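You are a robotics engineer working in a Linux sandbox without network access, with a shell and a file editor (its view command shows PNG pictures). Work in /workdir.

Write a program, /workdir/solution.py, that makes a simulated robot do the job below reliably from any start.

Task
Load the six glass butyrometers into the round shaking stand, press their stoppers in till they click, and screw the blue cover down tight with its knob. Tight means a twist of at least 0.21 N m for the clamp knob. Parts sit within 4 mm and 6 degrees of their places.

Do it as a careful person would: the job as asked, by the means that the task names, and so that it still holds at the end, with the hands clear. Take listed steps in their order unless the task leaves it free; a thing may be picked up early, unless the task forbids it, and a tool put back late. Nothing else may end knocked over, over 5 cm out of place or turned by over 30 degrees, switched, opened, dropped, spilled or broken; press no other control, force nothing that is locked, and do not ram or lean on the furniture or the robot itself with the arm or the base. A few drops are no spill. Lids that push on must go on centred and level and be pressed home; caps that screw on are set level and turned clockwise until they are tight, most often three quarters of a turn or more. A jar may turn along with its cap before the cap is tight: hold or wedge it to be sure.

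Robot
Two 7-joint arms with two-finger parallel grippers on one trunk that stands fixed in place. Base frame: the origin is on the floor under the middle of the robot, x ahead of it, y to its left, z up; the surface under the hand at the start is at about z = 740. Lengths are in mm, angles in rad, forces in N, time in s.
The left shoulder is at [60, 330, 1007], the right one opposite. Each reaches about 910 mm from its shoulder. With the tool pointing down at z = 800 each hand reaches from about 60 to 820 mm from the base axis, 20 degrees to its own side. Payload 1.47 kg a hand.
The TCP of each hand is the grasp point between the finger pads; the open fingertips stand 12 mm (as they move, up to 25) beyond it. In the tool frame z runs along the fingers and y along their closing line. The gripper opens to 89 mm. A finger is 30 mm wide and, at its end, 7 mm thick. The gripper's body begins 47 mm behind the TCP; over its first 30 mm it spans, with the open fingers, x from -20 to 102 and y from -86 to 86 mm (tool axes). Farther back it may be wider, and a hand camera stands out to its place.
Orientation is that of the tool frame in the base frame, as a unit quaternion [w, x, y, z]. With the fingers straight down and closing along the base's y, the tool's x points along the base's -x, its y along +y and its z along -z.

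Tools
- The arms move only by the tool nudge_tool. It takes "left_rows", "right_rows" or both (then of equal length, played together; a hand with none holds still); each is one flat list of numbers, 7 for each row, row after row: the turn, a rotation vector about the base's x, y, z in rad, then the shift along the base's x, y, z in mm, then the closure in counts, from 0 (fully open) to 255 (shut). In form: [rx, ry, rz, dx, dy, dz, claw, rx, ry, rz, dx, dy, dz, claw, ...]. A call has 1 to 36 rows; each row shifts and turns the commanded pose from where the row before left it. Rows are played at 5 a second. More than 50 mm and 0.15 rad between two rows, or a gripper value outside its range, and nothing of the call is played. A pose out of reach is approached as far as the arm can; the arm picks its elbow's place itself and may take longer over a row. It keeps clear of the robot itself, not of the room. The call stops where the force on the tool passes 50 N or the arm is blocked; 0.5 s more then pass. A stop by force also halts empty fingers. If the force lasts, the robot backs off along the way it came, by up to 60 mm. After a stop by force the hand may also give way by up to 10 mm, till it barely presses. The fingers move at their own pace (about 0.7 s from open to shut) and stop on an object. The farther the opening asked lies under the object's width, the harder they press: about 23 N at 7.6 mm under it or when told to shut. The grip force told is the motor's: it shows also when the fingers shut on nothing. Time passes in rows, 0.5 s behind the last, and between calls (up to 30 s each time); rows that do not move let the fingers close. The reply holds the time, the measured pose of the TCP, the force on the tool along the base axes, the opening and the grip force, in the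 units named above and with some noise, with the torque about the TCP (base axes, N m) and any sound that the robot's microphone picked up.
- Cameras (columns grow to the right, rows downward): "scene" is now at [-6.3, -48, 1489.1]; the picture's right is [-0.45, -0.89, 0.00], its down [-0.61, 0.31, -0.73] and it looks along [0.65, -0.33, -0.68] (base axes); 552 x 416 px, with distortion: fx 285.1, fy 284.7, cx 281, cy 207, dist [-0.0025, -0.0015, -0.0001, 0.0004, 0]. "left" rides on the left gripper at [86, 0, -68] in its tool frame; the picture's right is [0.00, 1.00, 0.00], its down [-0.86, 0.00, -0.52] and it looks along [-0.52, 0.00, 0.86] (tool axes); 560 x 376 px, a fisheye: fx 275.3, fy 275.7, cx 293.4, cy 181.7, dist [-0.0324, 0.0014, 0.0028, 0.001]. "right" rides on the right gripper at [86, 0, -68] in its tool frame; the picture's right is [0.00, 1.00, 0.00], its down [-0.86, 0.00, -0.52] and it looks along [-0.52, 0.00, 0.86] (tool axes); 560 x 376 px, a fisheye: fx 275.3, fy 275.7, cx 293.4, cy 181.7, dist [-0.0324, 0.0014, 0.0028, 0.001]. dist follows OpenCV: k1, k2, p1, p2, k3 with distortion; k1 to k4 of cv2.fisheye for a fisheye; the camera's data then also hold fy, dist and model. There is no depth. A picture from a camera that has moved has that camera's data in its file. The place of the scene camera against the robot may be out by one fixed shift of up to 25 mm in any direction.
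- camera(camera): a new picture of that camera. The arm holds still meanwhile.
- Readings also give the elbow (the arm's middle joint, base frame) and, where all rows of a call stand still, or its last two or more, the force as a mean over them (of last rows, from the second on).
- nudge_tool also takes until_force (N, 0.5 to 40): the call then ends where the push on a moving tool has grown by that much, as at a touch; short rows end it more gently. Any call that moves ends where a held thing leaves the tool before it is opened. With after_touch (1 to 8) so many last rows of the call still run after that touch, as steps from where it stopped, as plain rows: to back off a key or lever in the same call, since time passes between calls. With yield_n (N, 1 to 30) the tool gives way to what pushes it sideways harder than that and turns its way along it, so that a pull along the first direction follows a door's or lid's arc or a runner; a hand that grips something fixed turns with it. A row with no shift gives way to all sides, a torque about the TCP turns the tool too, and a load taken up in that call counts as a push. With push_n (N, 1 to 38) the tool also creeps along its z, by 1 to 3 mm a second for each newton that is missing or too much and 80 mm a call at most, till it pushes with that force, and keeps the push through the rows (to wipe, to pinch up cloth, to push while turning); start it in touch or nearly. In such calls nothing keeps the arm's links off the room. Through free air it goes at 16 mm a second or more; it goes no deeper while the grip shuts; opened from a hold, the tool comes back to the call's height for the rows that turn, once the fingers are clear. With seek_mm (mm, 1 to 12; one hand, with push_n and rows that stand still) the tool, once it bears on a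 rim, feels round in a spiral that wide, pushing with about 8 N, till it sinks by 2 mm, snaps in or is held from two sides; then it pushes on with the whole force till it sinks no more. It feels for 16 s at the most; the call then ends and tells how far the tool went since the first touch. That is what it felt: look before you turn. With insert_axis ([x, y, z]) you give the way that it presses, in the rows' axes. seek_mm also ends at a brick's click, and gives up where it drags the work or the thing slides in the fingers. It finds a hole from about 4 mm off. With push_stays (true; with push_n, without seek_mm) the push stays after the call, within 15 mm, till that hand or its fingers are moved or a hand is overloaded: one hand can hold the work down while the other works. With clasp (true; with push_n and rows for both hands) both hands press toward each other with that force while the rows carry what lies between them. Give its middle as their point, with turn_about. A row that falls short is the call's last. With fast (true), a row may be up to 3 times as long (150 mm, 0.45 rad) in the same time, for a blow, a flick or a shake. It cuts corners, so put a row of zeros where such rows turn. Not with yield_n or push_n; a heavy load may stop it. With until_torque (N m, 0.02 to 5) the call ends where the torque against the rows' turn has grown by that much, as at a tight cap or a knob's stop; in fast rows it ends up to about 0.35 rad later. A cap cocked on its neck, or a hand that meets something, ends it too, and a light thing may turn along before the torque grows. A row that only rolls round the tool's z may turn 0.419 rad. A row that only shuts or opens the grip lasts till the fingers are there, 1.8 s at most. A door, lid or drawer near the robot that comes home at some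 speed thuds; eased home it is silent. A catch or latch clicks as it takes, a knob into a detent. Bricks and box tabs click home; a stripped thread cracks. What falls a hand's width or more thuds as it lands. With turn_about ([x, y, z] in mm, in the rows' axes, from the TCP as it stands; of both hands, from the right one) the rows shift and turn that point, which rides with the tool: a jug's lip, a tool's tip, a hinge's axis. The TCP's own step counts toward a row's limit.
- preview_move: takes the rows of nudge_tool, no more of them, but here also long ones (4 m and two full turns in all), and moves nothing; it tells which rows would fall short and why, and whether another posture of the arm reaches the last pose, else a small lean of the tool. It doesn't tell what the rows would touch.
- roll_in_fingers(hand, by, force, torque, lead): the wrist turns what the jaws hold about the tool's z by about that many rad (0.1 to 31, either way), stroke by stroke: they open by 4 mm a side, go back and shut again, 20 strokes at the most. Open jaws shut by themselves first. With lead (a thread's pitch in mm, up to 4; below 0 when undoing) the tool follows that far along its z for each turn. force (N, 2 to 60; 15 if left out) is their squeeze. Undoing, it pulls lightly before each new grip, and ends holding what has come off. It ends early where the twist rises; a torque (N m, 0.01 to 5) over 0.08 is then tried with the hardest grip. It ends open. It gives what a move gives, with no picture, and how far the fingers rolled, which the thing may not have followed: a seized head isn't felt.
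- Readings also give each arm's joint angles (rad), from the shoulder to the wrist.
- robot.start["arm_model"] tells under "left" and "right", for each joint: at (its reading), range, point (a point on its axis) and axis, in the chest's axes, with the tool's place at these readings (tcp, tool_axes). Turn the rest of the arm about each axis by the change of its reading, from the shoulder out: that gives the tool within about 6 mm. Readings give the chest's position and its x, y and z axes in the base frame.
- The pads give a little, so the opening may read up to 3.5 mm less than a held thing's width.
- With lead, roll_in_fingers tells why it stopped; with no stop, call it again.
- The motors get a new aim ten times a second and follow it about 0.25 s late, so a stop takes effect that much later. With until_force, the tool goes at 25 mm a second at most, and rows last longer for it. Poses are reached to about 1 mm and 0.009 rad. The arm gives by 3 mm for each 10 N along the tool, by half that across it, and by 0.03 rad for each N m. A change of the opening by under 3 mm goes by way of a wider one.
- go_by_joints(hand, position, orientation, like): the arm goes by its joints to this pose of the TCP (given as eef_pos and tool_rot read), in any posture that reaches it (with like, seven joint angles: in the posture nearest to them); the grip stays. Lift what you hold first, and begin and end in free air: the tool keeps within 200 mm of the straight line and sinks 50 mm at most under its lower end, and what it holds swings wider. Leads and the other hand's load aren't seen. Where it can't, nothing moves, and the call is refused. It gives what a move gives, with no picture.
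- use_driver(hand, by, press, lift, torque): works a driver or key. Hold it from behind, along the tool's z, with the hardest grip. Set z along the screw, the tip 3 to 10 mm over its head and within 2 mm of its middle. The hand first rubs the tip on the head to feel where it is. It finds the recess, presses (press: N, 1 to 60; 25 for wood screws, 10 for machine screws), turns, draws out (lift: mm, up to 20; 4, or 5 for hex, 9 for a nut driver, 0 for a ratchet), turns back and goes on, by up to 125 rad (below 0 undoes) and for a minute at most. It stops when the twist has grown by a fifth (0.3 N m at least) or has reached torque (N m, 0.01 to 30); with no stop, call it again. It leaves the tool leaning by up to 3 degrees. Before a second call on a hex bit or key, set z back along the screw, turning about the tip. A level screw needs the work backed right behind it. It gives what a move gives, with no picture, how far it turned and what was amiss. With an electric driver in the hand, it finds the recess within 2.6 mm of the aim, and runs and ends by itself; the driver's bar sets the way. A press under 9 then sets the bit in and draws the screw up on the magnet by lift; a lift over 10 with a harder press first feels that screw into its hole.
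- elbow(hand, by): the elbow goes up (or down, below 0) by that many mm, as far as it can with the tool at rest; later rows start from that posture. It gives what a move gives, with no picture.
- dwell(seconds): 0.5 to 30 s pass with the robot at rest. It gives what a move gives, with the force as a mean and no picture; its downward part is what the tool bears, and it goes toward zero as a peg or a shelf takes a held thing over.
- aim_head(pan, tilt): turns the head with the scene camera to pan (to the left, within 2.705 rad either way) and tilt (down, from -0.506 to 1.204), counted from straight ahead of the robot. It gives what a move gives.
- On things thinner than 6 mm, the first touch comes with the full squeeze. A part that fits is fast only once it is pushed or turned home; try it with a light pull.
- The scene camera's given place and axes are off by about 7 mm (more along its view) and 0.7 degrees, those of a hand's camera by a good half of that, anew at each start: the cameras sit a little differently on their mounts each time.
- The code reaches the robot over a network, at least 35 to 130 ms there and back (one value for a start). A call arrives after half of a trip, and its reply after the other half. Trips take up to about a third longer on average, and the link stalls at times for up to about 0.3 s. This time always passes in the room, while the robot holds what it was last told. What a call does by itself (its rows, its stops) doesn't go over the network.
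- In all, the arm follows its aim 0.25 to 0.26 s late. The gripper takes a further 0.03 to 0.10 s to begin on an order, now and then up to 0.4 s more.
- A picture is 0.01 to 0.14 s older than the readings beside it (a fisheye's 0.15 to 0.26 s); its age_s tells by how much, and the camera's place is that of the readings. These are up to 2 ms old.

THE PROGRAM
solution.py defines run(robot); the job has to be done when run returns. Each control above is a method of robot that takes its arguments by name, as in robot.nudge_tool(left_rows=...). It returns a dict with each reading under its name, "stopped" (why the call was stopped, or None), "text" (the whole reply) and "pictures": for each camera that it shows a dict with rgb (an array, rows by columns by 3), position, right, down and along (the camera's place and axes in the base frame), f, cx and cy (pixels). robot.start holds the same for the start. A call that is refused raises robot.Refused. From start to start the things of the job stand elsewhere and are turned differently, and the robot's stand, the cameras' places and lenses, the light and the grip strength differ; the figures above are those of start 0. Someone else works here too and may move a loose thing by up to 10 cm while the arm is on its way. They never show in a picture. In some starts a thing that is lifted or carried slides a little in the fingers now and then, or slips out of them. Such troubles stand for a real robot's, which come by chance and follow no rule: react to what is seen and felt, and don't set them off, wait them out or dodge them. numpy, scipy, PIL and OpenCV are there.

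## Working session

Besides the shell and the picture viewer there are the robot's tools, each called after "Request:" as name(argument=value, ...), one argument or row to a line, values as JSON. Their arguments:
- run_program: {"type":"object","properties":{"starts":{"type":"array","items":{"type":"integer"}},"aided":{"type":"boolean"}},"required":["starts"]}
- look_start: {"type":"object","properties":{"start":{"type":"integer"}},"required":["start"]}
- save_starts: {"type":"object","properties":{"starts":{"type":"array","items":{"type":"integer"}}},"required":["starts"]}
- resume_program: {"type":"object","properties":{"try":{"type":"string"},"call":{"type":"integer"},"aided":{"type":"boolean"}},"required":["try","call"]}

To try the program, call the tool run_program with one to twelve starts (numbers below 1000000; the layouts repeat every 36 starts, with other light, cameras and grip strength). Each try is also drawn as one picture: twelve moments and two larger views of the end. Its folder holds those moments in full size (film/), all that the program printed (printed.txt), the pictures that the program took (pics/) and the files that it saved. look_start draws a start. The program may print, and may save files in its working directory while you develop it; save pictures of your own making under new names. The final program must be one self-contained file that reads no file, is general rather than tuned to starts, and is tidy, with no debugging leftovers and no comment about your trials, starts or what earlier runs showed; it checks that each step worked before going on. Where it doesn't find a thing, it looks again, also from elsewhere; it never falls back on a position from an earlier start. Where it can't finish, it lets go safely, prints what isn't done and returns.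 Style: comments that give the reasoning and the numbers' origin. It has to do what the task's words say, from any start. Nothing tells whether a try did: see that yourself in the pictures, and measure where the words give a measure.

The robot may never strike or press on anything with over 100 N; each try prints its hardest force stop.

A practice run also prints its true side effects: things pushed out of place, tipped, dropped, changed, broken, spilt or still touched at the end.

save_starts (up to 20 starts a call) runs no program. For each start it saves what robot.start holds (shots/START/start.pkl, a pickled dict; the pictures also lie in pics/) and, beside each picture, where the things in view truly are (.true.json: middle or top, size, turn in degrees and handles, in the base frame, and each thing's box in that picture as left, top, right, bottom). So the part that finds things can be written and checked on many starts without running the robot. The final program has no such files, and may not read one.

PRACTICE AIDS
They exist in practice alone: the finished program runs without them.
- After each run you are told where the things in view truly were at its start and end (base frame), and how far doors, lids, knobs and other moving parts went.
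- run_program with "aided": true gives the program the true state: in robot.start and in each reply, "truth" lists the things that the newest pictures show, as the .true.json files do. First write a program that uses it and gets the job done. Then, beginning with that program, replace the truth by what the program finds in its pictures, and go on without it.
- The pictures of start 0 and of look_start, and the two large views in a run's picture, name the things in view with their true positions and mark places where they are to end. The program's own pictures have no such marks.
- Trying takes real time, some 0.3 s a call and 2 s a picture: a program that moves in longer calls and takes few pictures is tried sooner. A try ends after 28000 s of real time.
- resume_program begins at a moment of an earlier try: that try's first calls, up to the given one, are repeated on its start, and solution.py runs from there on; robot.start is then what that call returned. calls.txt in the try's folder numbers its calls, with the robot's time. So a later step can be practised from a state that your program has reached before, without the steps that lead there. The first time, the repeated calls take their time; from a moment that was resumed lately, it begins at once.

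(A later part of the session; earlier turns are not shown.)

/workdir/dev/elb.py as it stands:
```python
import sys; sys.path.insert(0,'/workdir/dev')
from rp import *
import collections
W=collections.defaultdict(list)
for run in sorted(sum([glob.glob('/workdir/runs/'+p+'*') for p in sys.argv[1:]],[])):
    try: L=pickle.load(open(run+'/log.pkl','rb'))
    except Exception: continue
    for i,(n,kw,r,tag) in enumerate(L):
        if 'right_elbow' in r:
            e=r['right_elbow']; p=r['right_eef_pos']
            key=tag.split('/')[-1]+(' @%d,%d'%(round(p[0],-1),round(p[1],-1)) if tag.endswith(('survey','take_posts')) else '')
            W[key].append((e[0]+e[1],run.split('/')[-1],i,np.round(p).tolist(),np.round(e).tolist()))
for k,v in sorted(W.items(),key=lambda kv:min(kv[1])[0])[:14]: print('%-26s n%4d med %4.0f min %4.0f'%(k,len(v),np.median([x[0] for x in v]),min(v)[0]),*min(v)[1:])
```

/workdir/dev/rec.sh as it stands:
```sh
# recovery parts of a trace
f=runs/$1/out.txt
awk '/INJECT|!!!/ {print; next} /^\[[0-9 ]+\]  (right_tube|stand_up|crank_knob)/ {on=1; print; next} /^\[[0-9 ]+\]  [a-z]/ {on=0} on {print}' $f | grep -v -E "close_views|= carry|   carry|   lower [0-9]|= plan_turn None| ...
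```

Request:
run_program(
  starts=[36,37,38,39,40,50,58,41,42,43,44,45],
  aided=true,
)

```text
start 36: the program ran to its end; ended at 1009 s after 618 calls; force stops 0; side effects: none; picture: runs/034_start36/film.png
truly, at the start (base frame, mm): shaking stand middle [655.0, -402.0, 865.0], turned -162.0 degrees; butyrometer middle [502.0, -446.0, 841.0], turned -135.0 degrees; butyrometer middle [442.0, -506.0, 841.0], turned -135.0 degrees; butyrometer middle [555.0, -499.0, 841.0], turned -135.0 degrees; butyrometer middle [495.0, -559.0, 841.0], turned -135.0 degrees; butyrometer middle [608.0, -552.0, 841.0], turned -135.0 degrees; butyrometer middle [548.0, -612.0, 841.0], turned -135.0 degrees; stand cover middle [850.0, -271.0, 755.0], turned -125.0 degrees; rubber stopper middle [646.0, -172.0, 759.0], turned -135.0 degrees; rubber stopper middle [688.0, -130.0, 759.0], turned -135.0 degrees; rubber stopper middle [682.0, -209.0, 759.0], turned -135.0 degrees; rubber stopper middle [725.0, -166.0, 759.0], turned -135.0 degrees; rubber stopper middle [719.0, -246.0, 759.0], turned -135.0 degrees; rubber stopper middle [762.0, -203.0, 759.0], turned -135.0 degrees; clamp knob middle [778.0, -122.0, 751.0], turned -125.0 degrees
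truly, at the end (base frame, mm): shaking stand middle [655.0, -402.0, 865.0], turned -162.0 degrees; butyrometer middle [605.0, -417.0, 841.0], turned -155.0 degrees; butyrometer middle [705.0, -386.0, 841.0], turned -114.0 degrees; butyrometer middle [616.0, -366.0, 841.0], turned -102.0 degrees; butyrometer middle [666.0, -351.0, 841.0], turned -161.0 degrees; butyrometer middle [644.0, -452.0, 841.0], turned -95.0 degrees; stand cover middle [655.0, -402.0, 960.0], turned -102.0 degrees; rubber stopper middle [644.0, -452.0, 937.0], turned -95.0 degrees; rubber stopper middle [605.0, -417.0, 937.0], turned -155.0 degrees; rubber stopper middle [693.0, -436.0, 937.0], turned 170.0 degrees; rubber stopper middle [616.0, -366.0, 937.0], turned -133.0 degrees; rubber stopper middle [705.0, -386.0, 937.0], turned -135.0 degrees; rubber stopper middle [666.0, -351.0, 937.0], turned -166.0 degrees; clamp knob middle [655.0, -402.0, 987.0], turned -108.0 degrees
[126] Trouble: injected
[342] Trouble: the stopper doesn't find the neck
[618] Done: six butyrometers loaded and stoppered, the cover on and its knob tight.

start 37: the program ran to its end; ended at 971 s after 592 calls; force stops 0; side effects: none; picture: runs/034_start37/film.png
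truly, at the start (base frame, mm): shaking stand middle [664.0, -402.0, 865.0], turned -121.0 degrees; butyrometer middle [502.0, -446.0, 841.0], turned -135.0 degrees; butyrometer middle [442.0, -506.0, 841.0], turned -135.0 degrees; butyrometer middle [555.0, -499.0, 841.0], turned -135.0 degrees; butyrometer middle [495.0, -559.0, 841.0], turned -135.0 degrees; butyrometer middle [608.0, -552.0, 841.0], turned -135.0 degrees; butyrometer middle [548.0, -612.0, 841.0], turned -135.0 degrees; stand cover middle [838.0, -294.0, 755.0], turned -146.0 degrees; rubber stopper middle [646.0, -172.0, 759.0], turned -135.0 degrees; rubber stopper middle [688.0, -130.0, 759.0], turned -135.0 degrees; rubber stopper middle [682.0, -209.0, 759.0], turned -135.0 degrees; rubber stopper middle [725.0, -166.0, 759.0], turned -135.0 degrees; rubber stopper middle [719.0, -246.0, 759.0], turned -135.0 degrees; rubber stopper middle [762.0, -203.0, 759.0], turned -135.0 degrees; clamp knob middle [818.0, -116.0, 751.0], turned -129.0 degrees
truly, at the end (base frame, mm): shaking stand middle [664.0, -402.0, 865.0], turned -121.0 degrees; butyrometer middle [640.0, -356.0, 841.0], turned -125.0 degrees; butyrometer middle [638.0, -446.0, 841.0], turned -110.0 degrees; butyrometer middle [691.0, -357.0, 841.0], turned -75.0 degrees; butyrometer middle [690.0, -447.0, 841.0], turned -174.0 degrees; butyrometer middle [716.0, -402.0, 841.0], turned -125.0 degrees; butyrometer middle [612.0, -401.0, 841.0], turned -175.0 degrees; stand cover middle [665.0, -401.0, 960.0], turned -121.0 degrees; rubber stopper middle [638.0, -446.0, 937.0], turned -116.0 degrees; rubber stopper middle [612.0, -401.0, 937.0], turned 171.0 degrees; rubber stopper middle [690.0, -447.0, 937.0], turned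 174.0 degrees; rubber stopper middle [640.0, -356.0, 937.0], turned -135.0 degrees; rubber stopper middle [716.0, -402.0, 937.0], turned -145.0 degrees; rubber stopper middle [691.0, -357.0, 937.0], turned -175.0 degrees; clamp knob middle [664.0, -402.0, 987.0], turned -124.0 degrees
[338] Trouble: injected
[554] Trouble: injected
[592] Done: six butyrometers loaded and stoppered, the cover on and its knob tight.

start 38: the program ran to its end; ended at 851 s after 511 calls; force stops 0; side effects: none; picture: runs/034_start38/film.png
truly, at the start (base frame, mm): shaking stand middle [662.0, -412.0, 865.0], turned -162.0 degrees; butyrometer middle [502.0, -446.0, 841.0], turned -135.0 degrees; butyrometer middle [442.0, -506.0, 841.0], turned -135.0 degrees; butyrometer middle [555.0, -499.0, 841.0], turned -135.0 degrees; butyrometer middle [495.0, -559.0, 841.0], turned -135.0 degrees; butyrometer middle [608.0, -552.0, 841.0], turned -135.0 degrees; butyrometer middle [548.0, -612.0, 841.0], turned -135.0 degrees; stand cover middle [891.0, -294.0, 755.0], turned -132.0 degrees; rubber stopper middle [646.0, -172.0, 759.0], turned -135.0 degrees; rubber stopper middle [688.0, -130.0, 759.0], turned -135.0 degrees; rubber stopper middle [682.0, -209.0, 759.0], turned -135.0 degrees; rubber stopper middle [725.0, -166.0, 759.0], turned -135.0 degrees; rubber stopper middle [762.0, -203.0, 759.0], turned -135.0 degrees; clamp knob middle [772.0, -104.0, 751.0], turned -114.0 degrees
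truly, at the end (base frame, mm): shaking stand middle [662.0, -412.0, 865.0], turned -162.0 degrees; butyrometer middle [700.0, -447.0, 841.0], turned -153.0 degrees; butyrometer middle [612.0, -428.0, 841.0], turned -153.0 degrees; butyrometer middle [710.0, -396.0, 841.0], turned -113.0 degrees; butyrometer middle [623.0, -376.0, 841.0], turned -105.0 degrees; butyrometer middle [673.0, -361.0, 841.0], turned -165.0 degrees; butyrometer middle [651.0, -463.0, 841.0], turned -96.0 degrees; stand cover middle [661.0, -412.0, 960.0], turned -103.0 degrees; rubber stopper middle [651.0, -463.0, 937.0], turned -95.0 degrees; rubber stopper middle [612.0, -428.0, 937.0], turned -155.0 degrees; rubber stopper middle [623.0, -376.0, 937.0], turned -125.0 degrees; rubber stopper middle [710.0, -396.0, 937.0], turned -135.0 degrees; rubber stopper middle [673.0, -361.0, 937.0], turned -165.0 degrees; clamp knob middle [661.0, -412.0, 987.0], turned -102.0 degrees
[440] Trouble: the cover doesn't lie as it should
[511] Done: six butyrometers loaded and stoppered, the cover on and its knob tight.

start 39: the program ran to its end; ended at 953 s after 538 calls; force stops 0; side effects: none; picture: runs/034_start39/film.png
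truly, at the start (base frame, mm): shaking stand middle [675.0, -410.0, 865.0], turned -128.0 degrees; butyrometer middle [502.0, -446.0, 841.0], turned -135.0 degrees; butyrometer middle [442.0, -506.0, 841.0], turned -135.0 degrees; butyrometer middle [555.0, -499.0, 841.0], turned -135.0 degrees; butyrometer middle [495.0, -559.0, 841.0], turned -135.0 degrees; butyrometer middle [608.0, -552.0, 841.0], turned -135.0 degrees; butyrometer middle [548.0, -612.0, 841.0], turned -135.0 degrees; stand cover middle [856.0, -282.0, 755.0], turned -158.0 degrees; rubber stopper middle [646.0, -172.0, 759.0], turned -135.0 degrees; rubber stopper middle [688.0, -130.0, 759.0], turned -135.0 degrees; rubber stopper middle [682.0, -209.0, 759.0], turned -135.0 degrees; rubber stopper middle [725.0, -166.0, 759.0], turned -135.0 degrees; rubber stopper middle [719.0, -246.0, 759.0], turned -135.0 degrees; rubber stopper middle [762.0, -203.0, 759.0], turned -135.0 degrees; clamp knob middle [820.0, -113.0, 751.0], turned -148.0 degrees
truly, at the end (base frame, mm): shaking stand middle [675.0, -410.0, 865.0], turned -128.0 degrees; butyrometer middle [655.0, -361.0, 841.0], turned -124.0 degrees; butyrometer middle [642.0, -451.0, 841.0], turned -125.0 degrees; butyrometer middle [706.0, -368.0, 841.0], turned -85.0 degrees; butyrometer middle [695.0, -458.0, 841.0], turned -65.0 degrees; butyrometer middle [726.0, -416.0, 841.0], turned -125.0 degrees; butyrometer middle [623.0, -403.0, 841.0], turned -65.0 degrees; stand cover middle [675.0, -409.0, 960.0], turned -127.0 degrees; rubber stopper middle [655.0, -361.0, 937.0], turned -145.0 degrees; rubber stopper middle [623.0, -403.0, 937.0], turned -146.0 degrees; rubber stopper middle [706.0, -368.0, 937.0], turned 175.0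 degrees; rubber stopper middle [642.0, -451.0, 937.0], turned -115.0 degrees; rubber stopper middle [726.0, -416.0, 937.0], turned -146.0 degrees; rubber stopper middle [695.0, -458.0, 937.0], turned -146.0 degrees; clamp knob middle [675.0, -410.0, 987.0], turned -129.0 degrees
[403] Trouble: injected
[538] Done: six butyrometers loaded and stoppered, the cover on and its knob tight.

start 40: the program ran to its end; ended at 850 s after 516 calls; force stops 0; side effects: none; picture: runs/034_start40/film.png
truly, at the start (base frame, mm): shaking stand middle [663.0, -368.0, 865.0], turned -120.0 degrees; butyrometer middle [502.0, -446.0, 841.0], turned -135.0 degrees; butyrometer middle [442.0, -506.0, 841.0], turned -135.0 degrees; butyrometer middle [555.0, -499.0, 841.0], turned -135.0 degrees; butyrometer middle [495.0, -559.0, 841.0], turned -135.0 degrees; butyrometer middle [608.0, -552.0, 841.0], turned -135.0 degrees; butyrometer middle [548.0, -612.0, 841.0], turned -135.0 degrees; stand cover middle [883.0, -273.0, 755.0], turned -129.0 degrees; rubber stopper middle [646.0, -172.0, 759.0], turned -135.0 degrees; rubber stopper middle [688.0, -130.0, 759.0], turned -135.0 degrees; rubber stopper middle [682.0, -209.0, 759.0], turned -135.0 degrees; rubber stopper middle [725.0, -166.0, 759.0], turned -135.0 degrees; rubber stopper middle [719.0, -246.0, 759.0], turned -135.0 degrees; rubber stopper middle [762.0, -203.0, 759.0], turned -135.0 degrees; clamp knob middle [758.0, -71.0, 751.0], turned -165.0 degrees
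truly, at the end (base frame, mm): shaking stand middle [663.0, -368.0, 865.0], turned -120.0 degrees; butyrometer middle [716.0, -368.0, 841.0], turned -125.0 degrees; butyrometer middle [611.0, -369.0, 841.0], turned -175.0 degrees; butyrometer middle [689.0, -323.0, 841.0], turned -84.0 degrees; butyrometer middle [689.0, -413.0, 841.0], turned -176.0 degrees; butyrometer middle [637.0, -324.0, 841.0], turned -125.0 degrees; butyrometer middle [638.0, -414.0, 841.0], turned -114.0 degrees; stand cover middle [664.0, -369.0, 960.0], turned -118.0 degrees; rubber stopper middle [638.0, -414.0, 937.0], turned -115.0 degrees; rubber stopper middle [611.0, -369.0, 937.0], turned -175.0 degrees; rubber stopper middle [690.0, -413.0, 937.0], turned 164.0 degrees; rubber stopper middle [637.0, -324.0, 937.0], turned -135.0 degrees; rubber stopper middle [716.0, -368.0, 937.0], turned -86.0 degrees; rubber stopper middle [689.0, -323.0, 937.0], turned -175.0 degrees; clamp knob middle [663.0, -368.0, 987.0], turned -163.0 degrees
[516] Done: six butyrometers loaded and stoppered, the cover on and its knob tight.

start 50: the program ran to its end; ended at 1405 s after 707 calls; force stops 0; side effects: none; picture: runs/034_start50/film.png
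truly, at the start (base frame, mm): shaking stand middle [711.0, -432.0, 865.0], turned -143.0 degrees; butyrometer middle [502.0, -446.0, 841.0], turned -135.0 degrees; butyrometer middle [442.0, -506.0, 841.0], turned -135.0 degrees; butyrometer middle [555.0, -499.0, 841.0], turned -135.0 degrees; butyrometer middle [495.0, -559.0, 841.0], turned -135.0 degrees; butyrometer middle [608.0, -552.0, 841.0], turned -135.0 degrees; butyrometer middle [548.0, -612.0, 841.0], turned -135.0 degrees; stand cover middle [861.0, -284.0, 755.0], turned -149.0 degrees; rubber stopper middle [646.0, -172.0, 759.0], turned -135.0 degrees; rubber stopper middle [688.0, -130.0, 759.0], turned -135.0 degrees; rubber stopper middle [682.0, -209.0, 759.0], turned -135.0 degrees; rubber stopper middle [725.0, -166.0, 759.0], turned -135.0 degrees; rubber stopper middle [719.0, -246.0, 759.0], turned -135.0 degrees; rubber stopper middle [762.0, -203.0, 759.0], turned -135.0 degrees; clamp knob middle [801.0, -99.0, 751.0], turned -136.0 degrees
truly, at the end (base frame, mm): shaking stand middle [711.0, -432.0, 865.0], turned -144.0 degrees; butyrometer middle [705.0, -381.0, 841.0], turned -145.0 degrees; butyrometer middle [669.0, -463.0, 841.0], turned -135.0 degrees; butyrometer middle [759.0, -453.0, 841.0], turned -135.0 degrees; butyrometer middle [663.0, -411.0, 841.0], turned -85.0 degrees; butyrometer middle [753.0, -401.0, 841.0], turned -175.0 degrees; butyrometer middle [717.0, -484.0, 841.0], turned -95.0 degrees; stand cover middle [711.0, -432.0, 960.0], turned -144.0 degrees; rubber stopper middle [669.0, -463.0, 937.0], turned -135.0 degrees; rubber stopper middle [663.0, -411.0, 937.0], turned -115.0 degrees; rubber stopper middle [753.0, -401.0, 937.0], turned -115.0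 degrees; rubber stopper middle [705.0, -381.0, 937.0], turned -146.0 degrees; rubber stopper middle [759.0, -453.0, 937.0], turned -149.0 degrees; rubber stopper middle [717.0, -484.0, 937.0], turned -155.0 degrees; clamp knob middle [711.0, -432.0, 987.0], turned -126.0 degrees
[240] Trouble: the stopper is not in the fingers
[707] Done: six butyrometers loaded and stoppered, the cover on and its knob tight.

start 58: the program ran to its end; ended at 1260 s after 693 calls; force stops 0; side effects: none; picture: runs/034_start58/film.png
truly, at the start (base frame, mm): shaking stand middle [707.0, -418.0, 865.0], turned -130.0 degrees; butyrometer middle [502.0, -446.0, 841.0], turned -135.0 degrees; butyrometer middle [442.0, -506.0, 841.0], turned -135.0 degrees; butyrometer middle [555.0, -499.0, 841.0], turned -135.0 degrees; butyrometer middle [495.0, -559.0, 841.0], turned -135.0 degrees; butyrometer middle [608.0, -552.0, 841.0], turned -135.0 degrees; butyrometer middle [548.0, -612.0, 841.0], turned -135.0 degrees; stand cover middle [828.0, -280.0, 755.0], turned -133.0 degrees; rubber stopper middle [646.0, -172.0, 759.0], turned -135.0 degrees; rubber stopper middle [688.0, -130.0, 759.0], turned -135.0 degrees; rubber stopper middle [682.0, -209.0, 759.0], turned -135.0 degrees; rubber stopper middle [725.0, -166.0, 759.0], turned -135.0 degrees; rubber stopper middle [719.0, -246.0, 759.0], turned -135.0 degrees; rubber stopper middle [762.0, -203.0, 759.0], turned -135.0 degrees; clamp knob middle [855.0, -124.0, 751.0], turned -103.0 degrees
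truly, at the end (base frame, mm): shaking stand middle [707.0, -418.0, 865.0], turned -130.0 degrees; butyrometer middle [689.0, -369.0, 841.0], turned -135.0 degrees; butyrometer middle [673.0, -458.0, 841.0], turned -124.0 degrees; butyrometer middle [759.0, -427.0, 841.0], turned -124.0 degrees; butyrometer middle [655.0, -410.0, 841.0], turned 175.0 degrees; butyrometer middle [741.0, -379.0, 841.0], turned -164.0 degrees; stand cover middle [707.0, -419.0, 960.0], turned -130.0 degrees; rubber stopper middle [673.0, -458.0, 937.0], turned -125.0 degrees; rubber stopper middle [655.0, -410.0, 937.0], turned 175.0 degrees; rubber stopper middle [741.0, -379.0, 937.0], turned -105.0 degrees; rubber stopper middle [689.0, -369.0, 937.0], turned -145.0 degrees; rubber stopper middle [759.0, -427.0, 937.0], turned -135.0 degrees; rubber stopper middle [725.0, -467.0, 937.0], turned -145.0 degrees; clamp knob middle [707.0, -418.0, 987.0], turned -32.0 degrees
[471] Trouble: the knob is not in the fingers
[495] Trouble: the knob is not where it was
[693] Done: six butyrometers loaded and stoppered, the cover on and its knob tight.

start 41: the program ran to its end; ended at 837 s after 467 calls; force stops 0; side effects: none; picture: runs/034_start41/film.png
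truly, at the start (base frame, mm): shaking stand middle [682.0, -418.0, 865.0], turned -157.0 degrees; butyrometer middle [502.0, -445.0, 841.0], turned -135.0 degrees; butyrometer middle [442.0, -506.0, 841.0], turned -135.0 degrees; butyrometer middle [555.0, -499.0, 841.0], turned -135.0 degrees; butyrometer middle [495.0, -559.0, 841.0], turned -135.0 degrees; butyrometer middle [608.0, -552.0, 841.0], turned -135.0 degrees; butyrometer middle [548.0, -612.0, 841.0], turned -135.0 degrees; stand cover middle [823.0, -291.0, 755.0], turned -138.0 degrees; rubber stopper middle [646.0, -172.0, 759.0], turned -135.0 degrees; rubber stopper middle [688.0, -129.0, 759.0], turned -135.0 degrees; rubber stopper middle [682.0, -209.0, 759.0], turned -135.0 degrees; rubber stopper middle [725.0, -166.0, 759.0], turned -135.0 degrees; rubber stopper middle [719.0, -245.0, 759.0], turned -135.0 degrees; rubber stopper middle [762.0, -203.0, 759.0], turned -135.0 degrees; clamp knob middle [903.0, -175.0, 751.0], turned -163.0 degrees
truly, at the end (base frame, mm): shaking stand middle [682.0, -418.0, 865.0], turned -157.0 degrees; butyrometer middle [724.0, -449.0, 841.0], turned -56.0 degrees; butyrometer middle [634.0, -439.0, 841.0], turned -154.0 degrees; butyrometer middle [729.0, -398.0, 841.0], turned 174.0 degrees; butyrometer middle [640.0, -386.0, 841.0], turned -95.0 degrees; butyrometer middle [688.0, -367.0, 841.0], turned -155.0 degrees; butyrometer middle [675.0, -469.0, 841.0], turned -85.0 degrees; stand cover middle [682.0, -418.0, 960.0], turned -98.0 degrees; rubber stopper middle [688.0, -367.0, 937.0], turned -155.0 degrees; rubber stopper middle [640.0, -386.0, 937.0], turned -125.0 degrees; rubber stopper middle [729.0, -398.0, 937.0], turned -135.0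 degrees; rubber stopper middle [634.0, -439.0, 937.0], turned -125.0 degrees; rubber stopper middle [724.0, -449.0, 937.0], turned -125.0 degrees; rubber stopper middle [675.0, -469.0, 937.0], turned -65.0 degrees; clamp knob middle [682.0, -418.0, 987.0], turned -167.0 degrees
[467] Done: six butyrometers loaded and stoppered, the cover on and its knob tight.

start 42: the program ran to its end; ended at 807 s after 467 calls; force stops 0; side effects: none; picture: runs/034_start42/film.png
truly, at the start (base frame, mm): shaking stand middle [670.0, -383.0, 865.0], turned -142.0 degrees; butyrometer middle [502.0, -446.0, 841.0], turned -135.0 degrees; butyrometer middle [442.0, -506.0, 841.0], turned -135.0 degrees; butyrometer middle [555.0, -499.0, 841.0], turned -135.0 degrees; butyrometer middle [495.0, -559.0, 841.0], turned -135.0 degrees; butyrometer middle [608.0, -552.0, 841.0], turned -135.0 degrees; butyrometer middle [548.0, -612.0, 841.0], turned -135.0 degrees; stand cover middle [846.0, -298.0, 755.0], turned -128.0 degrees; rubber stopper middle [646.0, -172.0, 759.0], turned -135.0 degrees; rubber stopper middle [688.0, -130.0, 759.0], turned -135.0 degrees; rubber stopper middle [682.0, -209.0, 759.0], turned -135.0 degrees; rubber stopper middle [725.0, -166.0, 759.0], turned -135.0 degrees; rubber stopper middle [719.0, -246.0, 759.0], turned -135.0 degrees; rubber stopper middle [762.0, -203.0, 759.0], turned -135.0 degrees; clamp knob middle [770.0, -98.0, 751.0], turned -139.0 degrees
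truly, at the end (base frame, mm): shaking stand middle [670.0, -383.0, 865.0], turned -142.0 degrees; butyrometer middle [663.0, -331.0, 841.0], turned -145.0 degrees; butyrometer middle [622.0, -363.0, 841.0], turned -85.0 degrees; butyrometer middle [629.0, -415.0, 841.0], turned -135.0 degrees; stand cover middle [670.0, -383.0, 960.0], turned -82.0 degrees; rubber stopper middle [663.0, -331.0, 937.0], turned -145.0 degrees; rubber stopper middle [622.0, -363.0, 937.0], turned -75.0 degrees; rubber stopper middle [711.0, -351.0, 937.0], turned -56.0 degrees; rubber stopper middle [629.0, -415.0, 937.0], turned -135.0 degrees; rubber stopper middle [718.0, -403.0, 937.0], turned -104.0 degrees; rubber stopper middle [678.0, -435.0, 937.0], turned -76.0 degrees; clamp knob middle [670.0, -383.0, 987.0], turned -135.0 degrees
[467] Done: six butyrometers loaded and stoppered, the cover on and its knob tight.

start 43: the program ran to its end; ended at 821 s after 470 calls; force stops 0; side effects: none; picture: runs/034_start43/film.png
truly, at the start (base frame, mm): shaking stand middle [661.0, -418.0, 865.0], turned -109.0 degrees; butyrometer middle [502.0, -446.0, 841.0], turned -135.0 degrees; butyrometer middle [442.0, -506.0, 841.0], turned -135.0 degrees; butyrometer middle [555.0, -499.0, 841.0], turned -135.0 degrees; butyrometer middle [495.0, -559.0, 841.0], turned -135.0 degrees; butyrometer middle [608.0, -552.0, 841.0], turned -135.0 degrees; butyrometer middle [548.0, -612.0, 841.0], turned -135.0 degrees; stand cover middle [900.0, -317.0, 755.0], turned -133.0 degrees; rubber stopper middle [646.0, -172.0, 759.0], turned -135.0 degrees; rubber stopper middle [688.0, -130.0, 759.0], turned -135.0 degrees; rubber stopper middle [682.0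, -209.0, 759.0], turned -135.0 degrees; rubber stopper middle [725.0, -166.0, 759.0], turned -135.0 degrees; rubber stopper middle [719.0, -246.0, 759.0], turned -135.0 degrees; rubber stopper middle [762.0, -203.0, 759.0], turned -135.0 degrees; clamp knob middle [756.0, -100.0, 751.0], turned -169.0 degrees
truly, at the end (base frame, mm): shaking stand middle [661.0, -418.0, 865.0], turned -109.0 degrees; butyrometer middle [695.0, -457.0, 841.0], turned -165.0 degrees; butyrometer middle [610.0, -429.0, 841.0], turned -165.0 degrees; butyrometer middle [713.0, -408.0, 841.0], turned -114.0 degrees; butyrometer middle [626.0, -378.0, 841.0], turned -115.0 degrees; butyrometer middle [678.0, -368.0, 841.0], turned -165.0 degrees; butyrometer middle [643.0, -467.0, 841.0], turned -93.0 degrees; stand cover middle [661.0, -418.0, 960.0], turned -109.0 degrees; rubber stopper middle [643.0, -467.0, 937.0], turned -119.0 degrees; rubber stopper middle [610.0, -429.0, 937.0], turned -165.0 degrees; rubber stopper middle [695.0, -457.0, 937.0], turned -175.0 degrees; rubber stopper middle [627.0, -378.0, 937.0], turned -126.0 degrees; rubber stopper middle [713.0, -408.0, 937.0], turned -135.0 degrees; rubber stopper middle [678.0, -368.0, 937.0], turned -178.0 degrees; clamp knob middle [661.0, -418.0, 987.0], turned -152.0 degrees
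[470] Done: six butyrometers loaded and stoppered, the cover on and its knob tight.

start 44: the program ran to its end; ended at 842 s after 492 calls; force stops 0; side effects: none; picture: runs/034_start44/film.png
truly, at the start (base frame, mm): shaking stand middle [681.0, -445.0, 865.0], turned -133.0 degrees; butyrometer middle [502.0, -446.0, 841.0], turned -135.0 degrees; butyrometer middle [442.0, -506.0, 841.0], turned -135.0 degrees; butyrometer middle [555.0, -499.0, 841.0], turned -135.0 degrees; butyrometer middle [495.0, -559.0, 841.0], turned -135.0 degrees; butyrometer middle [608.0, -552.0, 841.0], turned -135.0 degrees; butyrometer middle [548.0, -612.0, 841.0], turned -135.0 degrees; stand cover middle [866.0, -253.0, 755.0], turned -138.0 degrees; rubber stopper middle [646.0, -172.0, 759.0], turned -135.0 degrees; rubber stopper middle [688.0, -130.0, 759.0], turned -135.0 degrees; rubber stopper middle [682.0, -209.0, 759.0], turned -135.0 degrees; rubber stopper middle [725.0, -166.0, 759.0], turned -135.0 degrees; rubber stopper middle [719.0, -246.0, 759.0], turned -135.0 degrees; rubber stopper middle [762.0, -203.0, 759.0], turned -135.0 degrees; clamp knob middle [731.0, -71.0, 751.0], turned -139.0 degrees
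truly, at the end (base frame, mm): shaking stand middle [681.0, -445.0, 865.0], turned -133.0 degrees; butyrometer middle [665.0, -396.0, 841.0], turned -137.0 degrees; butyrometer middle [645.0, -482.0, 841.0], turned -122.0 degrees; butyrometer middle [630.0, -433.0, 841.0], turned -76.0 degrees; butyrometer middle [716.0, -406.0, 841.0], turned -175.0 degrees; stand cover middle [681.0, -445.0, 960.0], turned -133.0 degrees; rubber stopper middle [665.0, -396.0, 937.0], turned -135.0 degrees; rubber stopper middle [630.0, -433.0, 937.0], turned -155.0 degrees; rubber stopper middle [716.0, -406.0, 937.0], turned -106.0 degrees; rubber stopper middle [645.0, -482.0, 937.0], turned -125.0 degrees; rubber stopper middle [731.0, -456.0, 937.0], turned -135.0 degrees; rubber stopper middle [696.0, -494.0, 937.0], turned -144.0 degrees; clamp knob middle [681.0, -445.0, 987.0], turned -122.0 degrees
[492] Done: six butyrometers loaded and stoppered, the cover on and its knob tight.

start 45: the program ran to its end; ended at 817 s after 482 calls; force stops 0; side effects: none; picture: runs/034_start45/film.png
truly, at the start (base frame, mm): shaking stand middle [691.0, -426.0, 865.0], turned -147.0 degrees; butyrometer middle [502.0, -446.0, 841.0], turned -135.0 degrees; butyrometer middle [442.0, -506.0, 841.0], turned -135.0 degrees; butyrometer middle [555.0, -499.0, 841.0], turned -135.0 degrees; butyrometer middle [495.0, -559.0, 841.0], turned -135.0 degrees; butyrometer middle [608.0, -552.0, 841.0], turned -135.0 degrees; butyrometer middle [548.0, -612.0, 841.0], turned -135.0 degrees; stand cover middle [867.0, -249.0, 755.0], turned -138.0 degrees; rubber stopper middle [646.0, -172.0, 759.0], turned -135.0 degrees; rubber stopper middle [688.0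, -130.0, 759.0], turned -135.0 degrees; rubber stopper middle [682.0, -209.0, 759.0], turned -135.0 degrees; rubber stopper middle [725.0, -166.0, 759.0], turned -135.0 degrees; rubber stopper middle [719.0, -246.0, 759.0], turned -135.0 degrees; rubber stopper middle [762.0, -203.0, 759.0], turned -135.0 degrees; clamp knob middle [720.0, -91.0, 751.0], turned -136.0 degrees
truly, at the end (base frame, mm): shaking stand middle [691.0, -426.0, 865.0], turned -147.0 degrees; butyrometer middle [688.0, -373.0, 841.0], turned -145.0 degrees; butyrometer middle [647.0, -455.0, 841.0], turned -145.0 degrees; butyrometer middle [738.0, -450.0, 841.0], turned -145.0 degrees; butyrometer middle [694.0, -478.0, 841.0], turned -85.0 degrees; butyrometer middle [734.0, -397.0, 841.0], turned -175.0 degrees; butyrometer middle [645.0, -401.0, 841.0], turned -85.0 degrees; stand cover middle [691.0, -426.0, 960.0], turned -147.0 degrees; rubber stopper middle [688.0, -373.0, 937.0], turned -145.0 degrees; rubber stopper middle [645.0, -401.0, 937.0], turned 175.0 degrees; rubber stopper middle [734.0, -397.0, 937.0], turned -125.0 degrees; rubber stopper middle [647.0, -455.0, 937.0], turned -135.0 degrees; rubber stopper middle [738.0, -450.0, 937.0], turned -135.0 degrees; rubber stopper middle [694.0, -478.0, 937.0], turned -85.0 degrees; clamp knob middle [691.0, -426.0, 987.0], turned -157.0 degrees
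[482] Done: six butyrometers loaded and stoppered, the cover on and its knob tight.
```

```bash
cd /workdir; python dev/ev.py 034 2>&1 | cut -c1-170; for s in 50 58; do echo "== $s"; sh dev/rec.sh 034_start$s 200; done; python dev/elb.py 034 | head -6
```

```text
034_start36 Done
     [107 147]    = lower_tube 2.4
     [126 170]  !!! Trouble: injected
     [342 456]  !!! Trouble: the stopper doesn't find the neck
     load [442 604] False w20.1 err [ 0.2 -1.2  0.2] tilt 0
034_start37 Done
     [172 232]    = lower_tube 2.6
     [338 461]  !!! Trouble: injected
     load [383 533] True w19.7 err [ 0.  -1.4  0.9] tilt 3
     [554 820]  !!! Trouble: injected
034_start38 Done
     load [281 370] True w20.6 err [ 0.4  1.5 -0.1] tilt 7
     seek [287 379]  row 2: it sank and bears again, or is h ['heard: snap'] F [0.6, 0.9,  ch: [-1.0, -0.8, -1.4]']
     [440 594]  !!! Trouble: the cover doesn't lie as it should
034_start39 Done
     [403 586]  !!! Trouble: injected
034_start40 Done
     seek [267 356]  row 2: it sank and bears again, or is h ['heard: snap'] F [-0.8, 0.1, ch: [-1.5, 0.1, -10.3]']
     load [289 386] False w20.5 err [ 1.   2.1 -1.5] tilt 4
     load [394 532] False w20.1 err [ 0.3  0.9 -0.7] tilt 0
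     seek [451 605]  row 2: it sank and bears again, or is h [] F [-1.1, 0.0, -0.4] z [653 ch: [-1.7, 0.0, -42.6]']
034_start41 Done
     load [273 400] False w20.0 err [ 1.1 -1.1  0. ] tilt 0
034_start42 Done
034_start43 Done
     [69 99]    = lower_tube 3.2
     [182 254]    = lower_tube 2.4
034_start44 Done
     load [268 374] True w20.5 err [ 0.9 -1.7 -0.8] tilt 4
034_start45 Done
034_start50 Done
     [240 389]  !!! Trouble: the stopper is not in the fingers
     seek [428 800]  row 2: it sank and bears again, or is h [] F [-0.7, -0.3, 1.3] z [719 uch: [-1.0, 0.3, -7.2]']
034_start58 Done
     [471 679]  !!! Trouble: the knob is not in the fingers
     [495 713]  !!! Trouble: the knob is not where it was
== 50
[208 321] INJECT stopper f_lay
[240 389] !!! Trouble: the stopper is not in the fingers
[285 445] stand_up stopper
[309 499] fit_fallen [ 551.2 -252.8 750.6] [0.76, -0.65, 0.0] TRUE ([541.0, -244.0, 750.0], [739.0, 761.0], 90)
[309 499] INJECT plan_turn
[309 499] = plan_turn (25, [ 534.1 -251.7 766.9], Hold(0.15 [ 542. -245.] ax[0.65, 0.76, -0.0] R(az50,t60)), Hold(1.31 [ 504. -298.] ax[0.5, -0.87, 0.0] R(az-55,t60)))
[315 533] grip stopper 25 [ 551.2 -252.8 750.6] [ 534.1 -251.7 766.9] R(az50,t60)
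[320 538] set_down [ 504. -298. 749.5] R(az-55,t60)
[331 562] > {'until_force': 3} | row 12: touch | [] F [-0.2, 0.0, 0.2] z [499.0, -291.4, 766.7] 
[331 562] = lower True top [ 503.5 -300.2 750.6] w 26.0
[355 612] fit_fallen [ 495.4 -308.4 750.5] [-0.81, -0.59, 0.0] TRUE ([505.0, -300.0, 750.0], [739.0, 761.0], 90)
[355 612] = plan_turn (20, [ 489.7 -310.6 766.9], Hold(1.33 [ 501. -305.] ax[-0.81, -0.59, 0.0] R(az35,t60)), Hold(1.41 [ 488. -314.] ax[-0.0, -0.0, 1.0] R(az0,t30)))
[362 648] grip stopper 20 [ 495.4 -308.4 750.5] [ 489.7 -310.6 766.9] R(az35,t60)
[366 652] set_down [ 488. -314. 772.] R(az0,t30)
[379 679] > {'until_force': 3} | row 17: touch | [] F [-0.5, -0.4, 0.1] z [503.9, -312.7, 771.5] 
[379 679] = lower True top [ 487. -314.1 765.8] w 19.9
[404 730] fit_fallen [ 486.9 -314.1 764.9] [0.0, -0.0, 1.0] TRUE ([487.0, -313.0, 753.0], [740.0, 766.0], 0)
[404 730] = plan_turn (20, [ 488. -314.7 775.4], Hold(1.48 [ 487. -314.] ax[0.0, -0.0, 1.0] R(az-120,t0)), Hold(1.47 [ 720. -247.] ax[0.0, 0.0, 1.0] R(az-15,t0)))
[413 770] grip stopper 20 [ 486.9 -314.1 764.9] [ 488. -314.7 775.4] R(az-120,t0)
[418 775] set_down [ 719.8 -246.7 772. ] R(az-15,t0)
[427 797] > {'until_force': 3} | row 7: touch | [] F [-0.7, 0.3, 0.2] z [720.9, -245.2, 790.8] 
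[427 797] = lower True top [ 720.6 -246.4 781.1] w 19.9
[428 800] > {'push_n': 6, 'seek_mm': 3, 'insert_axis': [0, 0, -1]} | row 2: it sank and bears again, or is held from two sides | [] F [-0.7, -0.3, 1.3] z [719.8, -244.9, 783.4] ["right joints allow a 
[451 849] fit_fallen [ 719.4 -246.3 771. ] [0.0, -0.0, 1.0] TRUE ([719.0, -245.0, 759.0], [746.0, 772.0], 0)
[707 1405] !!! Done: six butyrometers loaded and stoppered, the cover on and its knob tight.
== 58
[441 613] INJECT knob f_lay
[471 679] !!! Trouble: the knob is not in the fingers
[495 713] !!! Trouble: the knob is not where it was
[540 756] stand_up knob
[562 803] fit_fallen [ 550.4 -250.9 754.9] [0.65, 0.76, -0.0] TRUE ([544.0, -260.0, 756.0], [737.0, 775.0], 90)
[562 803] INJECT plan_turn
[562 803] = plan_turn (23, [ 541.3 -258.7 772.2], Hold(1.03 [ 543. -260.] ax[-0.76, 0.65, 0.0] R(az-40,t30)), Hold(1.39 [ 584. -218.] ax[-0.87, 0.5, 0.0] R(az-25,t30)))
[571 848] grip knob 23 [ 550.4 -250.9 754.9] [ 541.3 -258.7 772.2] R(az-40,t30)
[577 854] set_down [ 584. -218. 756.] R(az-25,t30)
[585 874] > {'until_force': 3} | row 14: touch | [] F [-0.3, -1.1, -0.3] z [582.1, -217.2, 772.0] 
[585 874] = lower True top [ 583.9 -217.6 755. ] w 22.9
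[609 923] fit_fallen [ 588.7 -207.7 754.2] [0.41, 0.91, -0.0] TRUE ([585.0, -218.0, 756.0], [737.0, 775.0], 90)
[609 923] = plan_turn (31.8, [ 588. -206.3 768.4], Hold(1.01 [ 584. -218.] ax[0.41, 0.91, -0.0] R(az-110,t60)), Hold(1.41 [ 584. -202.] ax[0.0, 0.0, 1.0] R(az-120,t30)))
[618 968] grip knob 31.8 [ 588.7 -207.7 754.2] [ 588. -206.3 768.4] R(az-110,t60)
[625 975] set_down [ 584. -202. 763.] R(az-120,t30)
[633 996] > {'until_force': 3} | row 10: touch | [] F [0.0, -0.2, 0.5] z [577.4, -213.3, 769.1] 
[633 996] = lower True top [ 584.6 -201.7 768. ] w 31.7
[656 1044] fit_fallen [ 584.3 -204. 761.7] [0.0, -0.0, 1.0] TRUE ([584.0, -205.0, 751.0], [740.0, 763.0], 0)
[693 1260] !!! Done: six butyrometers loaded and stoppered, the cover on and its knob tight.
load_tube                  n 363 med  -42 min -462 034_start45 216 [440.0, -505.0, 1080.0] [-37.0, -425.0, 1272.0]
pick                       n1254 med  -18 min -457 034_start45 205 [441.0, -504.0, 988.0] [-32.0, -425.0, 1274.0]
stopper_heights            n 121 med -171 min -445 034_start41 360 [595.0, -440.0, 1044.0] [41.0, -486.0, 1260.0]
grip                       n 930 med   24 min -422 034_start45 214 [442.0, -505.0, 944.0] [-15.0, -407.0, 1285.0]
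carry_tube                 n 210 med  -45 min -407 034_start45 219 [440.0, -506.0, 1079.0] [-32.0, -375.0, 1285.0]
carry                      n 447 med  -37 min -344 034_start45 428 [594.0, -212.0, 1137.0] [79.0, -424.0, 1290.0]
```

```bash
cd /workdir && grep -n -A26 "INJECT lower" runs/034_start36/out.txt | cut -c1-200 | head -48; echo ....; grep -B16 -A3 "doesn't find the neck" runs/034_start36/out.txt | cut -c1-330; echo; grep -B32 -A3 "doesn't lie as it should" runs/034_start38/out.txt | cut -c1-200
```

```text
222:[341 454]   INJECT lower
223-[341 454]   lower 956.0 2 8
224-[342 456]    = lower False top [ 693.5 -437.4  960.6] w 19.9
225-[342 456]  !!! Trouble: the stopper doesn't find the neck
226-[342 456]  free_hand
227-[342 456]   set_down [ 680.8 -209.5  772. ] R(az-20,t10)
228-[343 456]    carry [ 680.8 -209.5  772. ] 792.0 R(az-20,t10) 1040.0
229-[349 472]     = carry None top [ 680.3 -211.4  792.2] w 19.9
230-[354 476]    lower 762.0 1.5 3
231-[355 478]        > nudge_tool {'until_force': 3} | row 8: touch | [] F [2.4, 0.6, -2.0] z [679.8, -208.1, 792.8] 
232-[355 478]     = lower True top [ 679.8 -209.7  776.9] w 19.9
233-[358 481]  survey
234-[358 481]   return_to_post
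235-[374 498]   find_stand [3]
236-[374 498]    = find_stand [ 654.4 -402.1    0.3]
237-[374 498]   find_parts [3]
238-[374 498]    = find_parts {'butyrometer': [], 'stopper': [[761.0, -204.0], [687.0, -130.0], [724.0, -167.0], [645.0, -172.0], [682.0, -209.0]], 'cover': [[850.0, -271.0]], 'knob': [[777.0, -122.0]
239-[374 498]   find_strays [3] butyrometer
240-[374 498]    = find_strays [0]
241-[374 498]   find_strays [3] stopper
242-[374 498]    = find_strays [0]
243-[374 498]   find_strays [3] knob
244-[374 498]    = find_strays [0]
245-[374 498]   = survey None stand [ 654.4 -402.1] 17.6 TRUE [655.0, -402.0] -162.0
246-[374 498]  fit_stopper
247-[374 498]   pick stopper [ 682. -209.] R(az-20,t10)
248-[379 514]      fit Fit([ 681.8 -209.3] 1.00 34)
....
[322 434]      fit Fit([ 680.8 -209.5] 1.00 34)
[322 434]      fit Fit([ 680.8 -209.5] 1.00 34)
[322 434]      fit Fit([ 680.8 -209.5] 1.00 34)
[322 434]    grip stopper 19 [ 680.8 -209.5  772. ] [ 681.  -207.9  787.2] R(az-20,t10)
[328 441]    = pick None top [ 680.5 -209.4  798.2] w 19.9
[328 441]   carry [ 692.9 -437.2] 1025.0 R(az-70,t10)
[331 446]    = carry None top [ 692.8 -435.9 1027.8] w 19.9
[333 447]   follow_stand view
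[333 447]      fit Fit([ 654.5 -401.9    0.3] 0.62 254)
[333 447]    = follow_stand None stand [ 654.5 -401.9] 17.5 TRUE [655.0, -402.0] -162.0
[333 447]   measure_load view
[333 447]      fit Fit([1026.8] 0.50 28)
[333 447]    = measure_load True top [ 692.7 -435.9 1026.8] w 19.9 TRUE [695.0, -437.0, 1015.0] [1002.0, 1028.0] tilt 0 yaw 175.0
[341 454]   INJECT lower
[341 454]   lower 956.0 2 8
[342 456]    = lower False top [ 693.5 -437.4  960.6] w 19.9
[342 456]  !!! Trouble: the stopper doesn't find the neck
[342 456]  free_hand
[342 456]   set_down [ 680.8 -209.5  772. ] R(az-20,t10)
[343 456]    carry [ 680.8 -209.5  772. ] 792.0 R(az-20,t10) 1040.0

[401 537]      fit Fit([ 699.5 -446.   950.8] 1.00 46)
[401 537]    = stopper_heights [950.7 950.5 950.9 950.7 951.  950.8] stand [ 661.5 -410.7] 17.8 TRUE [662.0, -412.0] -162.0
[401 537]   pick cover [ 890.9 -292.4] R(az-30,t55)
[407 552]      fit Fit([ 889.8 -292.8] 0.98 56)
[407 552]      fit Fit([ 889.8 -292.8] 0.98 56)
[407 552]    grip cover 31 [ 889.8 -292.8  770. ] [ 882.4 -288.7  777.1] R(az-30,t55)
[414 560]    = pick None top [ 888.2 -292.5  794.7] w 31.0
[414 560]   carry [ 540.  -70. 1190.] 1190.0 R(az-0,t55) 1060.0
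[418 566]    = carry None top [ 540.2  -71.4 1189.1] w 31.0
[420 568]   measure_load view
[420 568]      fit Fit([ 540.5  -70.7 1188.9] 0.99 71)
[420 568]    = measure_load True top [ 540.5  -70.7 1188.9] w 31.0 TRUE [542.0, -71.0, 1174.0] [1158.0, 1190.0] tilt 1 yaw -102.0
[424 572]     fit Fit([ 541.4  -76.6 1169.6] 0.73 120)
[424 572]     pocket 17.4
[424 572]   check_stand view
[424 572]      fit Fit([ 661.5 -410.9    0.3] 0.69 217)
[424 572]   carry [ 661.5 -410.7    0.3] 1040.0 R(az-2,t55)
[428 577]    = carry None top [ 660.9 -408.3 1039.5] w 31.0
[430 578]   measure_load view
[430 578]      fit Fit([ 661.2 -407.5 1040.3] 0.93 72)
[430 578]    = measure_load True top [ 661.2 -407.5 1040.3] w 31.0 TRUE [662.0, -409.0, 1025.0] [1010.0, 1041.0] tilt 0 yaw -104.0
[430 578]   thread_on 1020.0 983.5 968.5
[433 582]    lower 968.5 1.5 7
[434 589]        > nudge_tool {'until_force': 7} | row 35: touch | [] F [0.1, -0.7, 1.1] z [652.1, -410.7, 982.2] 
[434 589]     = lower True top [ 660.8 -409.8  975.8] w 31.0
[434 589]    = thread_on None top [ 660.8 -409.8  975.8] w 31.0
[436 590]   measure_load view
[436 590]      fit Fit([ 660.5 -410.9  975.4] 0.97 72)
[436 590]    = measure_load True top [ 660.5 -410.9  975.4] w 31.0 TRUE [661.0, -412.0, 961.0] [945.0, 976.0] tilt 0 yaw -104.0
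[438 593]   height_of cover 975.5
[440 594]      fit Fit([ 657.9 -413.5  983.9] 0.55 62)
[440 594]    = height_of 983.9
[440 594]  !!! Trouble: the cover doesn't lie as it should
[440 594]  free_hand
[441 596]  survey
[441 596]   return_to_post
```

```bash
cd /workdir && grep -A16 "INJECT lower" runs/034_start39/out.txt | cut -c1-220; echo ....; grep -A32 "thread_on 1020" runs/034_start40/out.txt | cut -c1-260; echo ....; grep -A60 "INJECT roll_knob" runs/034_start37/out.txt | cut -c1-420 | grep -v find_
```

```text
[364 528]   INJECT lower
[364 528]   lower 956.0 2 8
[365 530]    = lower False top [ 621.1 -401.8  956.2] w 19.9
[367 532]  press_stopper
[372 542]      > nudge_tool {'until_force': 22} |  | ['heard: snap'] F [-2.1, 1.8, 15.5] z [630.5, -403.5, 976.5] 
[373 543]  fit_cover
[373 543]   stopper_heights
[383 553]      fit Fit([ 674.  -409.    -0.1] 0.69 595)
[383 553]      fit Fit([ 725.1 -415.7  950.8] 0.98 45)
[383 553]      fit Fit([ 705.4 -367.7  950.7] 0.93 44)
[383 553]      fit Fit([ 654.4 -360.4  951. ] 0.93 45)
[383 553]      fit Fit([ 622.2 -402.2  950.6] 0.91 46)
[383 553]      fit Fit([ 641.4 -450.3  950.6] 0.85 47)
[383 553]      fit Fit([ 693.8 -457.9  950.9] 0.93 46)
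[383 553]    = stopper_heights [950.8 950.7 951.  950.6 950.6 950.9] stand [ 674. -409.] -7.6 TRUE [675.0, -410.0] -128.0
[383 553]   pick cover [ 856.1 -281.1] R(az-30,t45)
[389 568]      fit Fit([ 855.7 -281.8] 1.00 89)
....
[447 596]   thread_on 1020.0 983.5 968.5
[449 598]    lower 968.5 1.5 7
[450 600]        > nudge_tool {'until_force': 7} | row 8: touch | [] F [-0.9, 0.0, -1.5] z [655.5, -362.8, 1024.3] 
[450 600]     = lower True top [ 664.3 -367.1 1017.9] w 32.0
[451 605]       > nudge_tool {'push_n': 9, 'seek_mm': 3, 'insert_axis': [0, 0, -1]} | row 2: it sank and bears again, or is held from two sides | [] F [-1.1, 0.0, -0.4] z [653.8, -363.1, 981.8] ["right joints allow a turn about the tool's z of: [3.665, -5.934]
[451 605]    lower 968.5 1.5 7
[452 607]        > nudge_tool {'until_force': 7} | row 4: touch | [] F [0.0, 0.1, 1.0] z [653.7, -363.1, 981.7] 
[452 607]     = lower True top [ 662.6 -367.5  975.5] w 32.0
[452 607]    = thread_on None top [ 662.6 -367.5  975.5] w 32.0
[454 608]   measure_load view
[454 608]      fit Fit([ 663.3 -367.5  975.3] 0.97 70)
[454 608]    = measure_load True top [ 663.3 -367.5  975.3] w 32.0 TRUE [664.0, -368.0, 961.0] [945.0, 976.0] tilt 1 yaw -117.0
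[456 610]   height_of cover 975.5
[458 611]      fit Fit([ 663.4 -367.5  975.4] 0.98 54)
[458 611]    = height_of 975.4
[458 611]  set_knob
[458 611]   knob_lean
[458 611]    = knob_lean (-3.6, 0)
[458 611]   pick knob [757.9 -70. ] R(az10,t15)
[466 628]      fit Fit([757.2 -70.4] 0.98 53)
[466 628]      fit Fit([747.8 -69.2] 0.24 51)
[466 628]      fit Fit([749.8 -72.6] 0.27 52)
[466 628]    grip knob 32 [757.2 -70.4 763. ] [756.8 -71.2 774.1] R(az10,t15)
[474 636]    = pick None top [758.1 -70.5 788.5] w 32.0
[474 636]   set_down [ 600. -202.  763.] R(az30,t15)
[475 637]    carry [ 600. -202.  763.] 783.0 R(az30,t15) 1040.0
[480 652]     = carry None top [ 602.4 -201.5  782.8] w 32.0
[481 653]    lower 753.0 1.5 3
[482 656]        > nudge_tool {'until_force': 3} | row 12: touch | [] F [0.7, 0.5, 0.3] z [601.1, -200.6, 773.9] 
[482 656]     = lower True top [ 600.7 -200.   763.2] w 32.0
[484 658]   pick knob [ 600. -202.] R(az30,t0)
[491 673]      fit Fit([ 601.2 -199.8] 0.96 57)
[491 673]      fit Fit([ 601.2 -199.8] 0.96 57)
....
[553 780]    INJECT roll_knob
[554 820]       > roll_in_fingers {'hand': 'right', 'by': 10, 'lead': 1.25, 'torque': 0.29} |  | [] F [0.1, 0.1, 0.2] z [664.3, -401.6, 1012.7] ['fingers rolled: 10.001', 'strokes: 5']
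[554 820]  !!! Trouble: injected
[554 820]  free_hand
[555 822]  survey
[555 822]   return_to_post
[573 840]   = survey None stand [ 663.8 -402.7] -0.7 TRUE [664.0, -402.0] -121.0
[573 840]  tighten_knob
[573 840]   knob_lean
[573 840]    = knob_lean (-6.9, 0)
[575 844]   height_of knob 1002.2
[577 846]      fit Fit([ 668.4 -403.1 1008.6] 0.59 68)
[577 846]    = height_of 1008.6
[583 851]   screw_down 0
[583 851]    roll_knob
[584 915]        > roll_in_fingers {'hand': 'right', 'by': 25, 'lead': 1.25, 'torque': 0.29} |  | [] F [-0.7, 0.0, 0.4] z [663.9, -401.7, 1013.0] ['fingers rolled: 18.326', 'strokes: 7']
[585 962]        > roll_in_fingers {'hand': 'right', 'by': 25, 'lead': 1.25, 'torque': 0.29} | the twist at the wrist rose to the torque asked for | [] F [-0.2, -0.4, -0.4] z [664.1, -401.9, 1010.8] ['fingers rolled: 8.762', 'strokes: 5']
[585 962]     = roll_knob True
[588 967]    height_of knob 998.5
[590 968]       fit Fit([ 663.5 -402.6  999. ] 0.92 62)
[590 968]     = height_of 999.0
[590 968]  withdraw
[592 971]  !!! Done: six butyrometers loaded and stoppered, the cover on and its knob tight.
```

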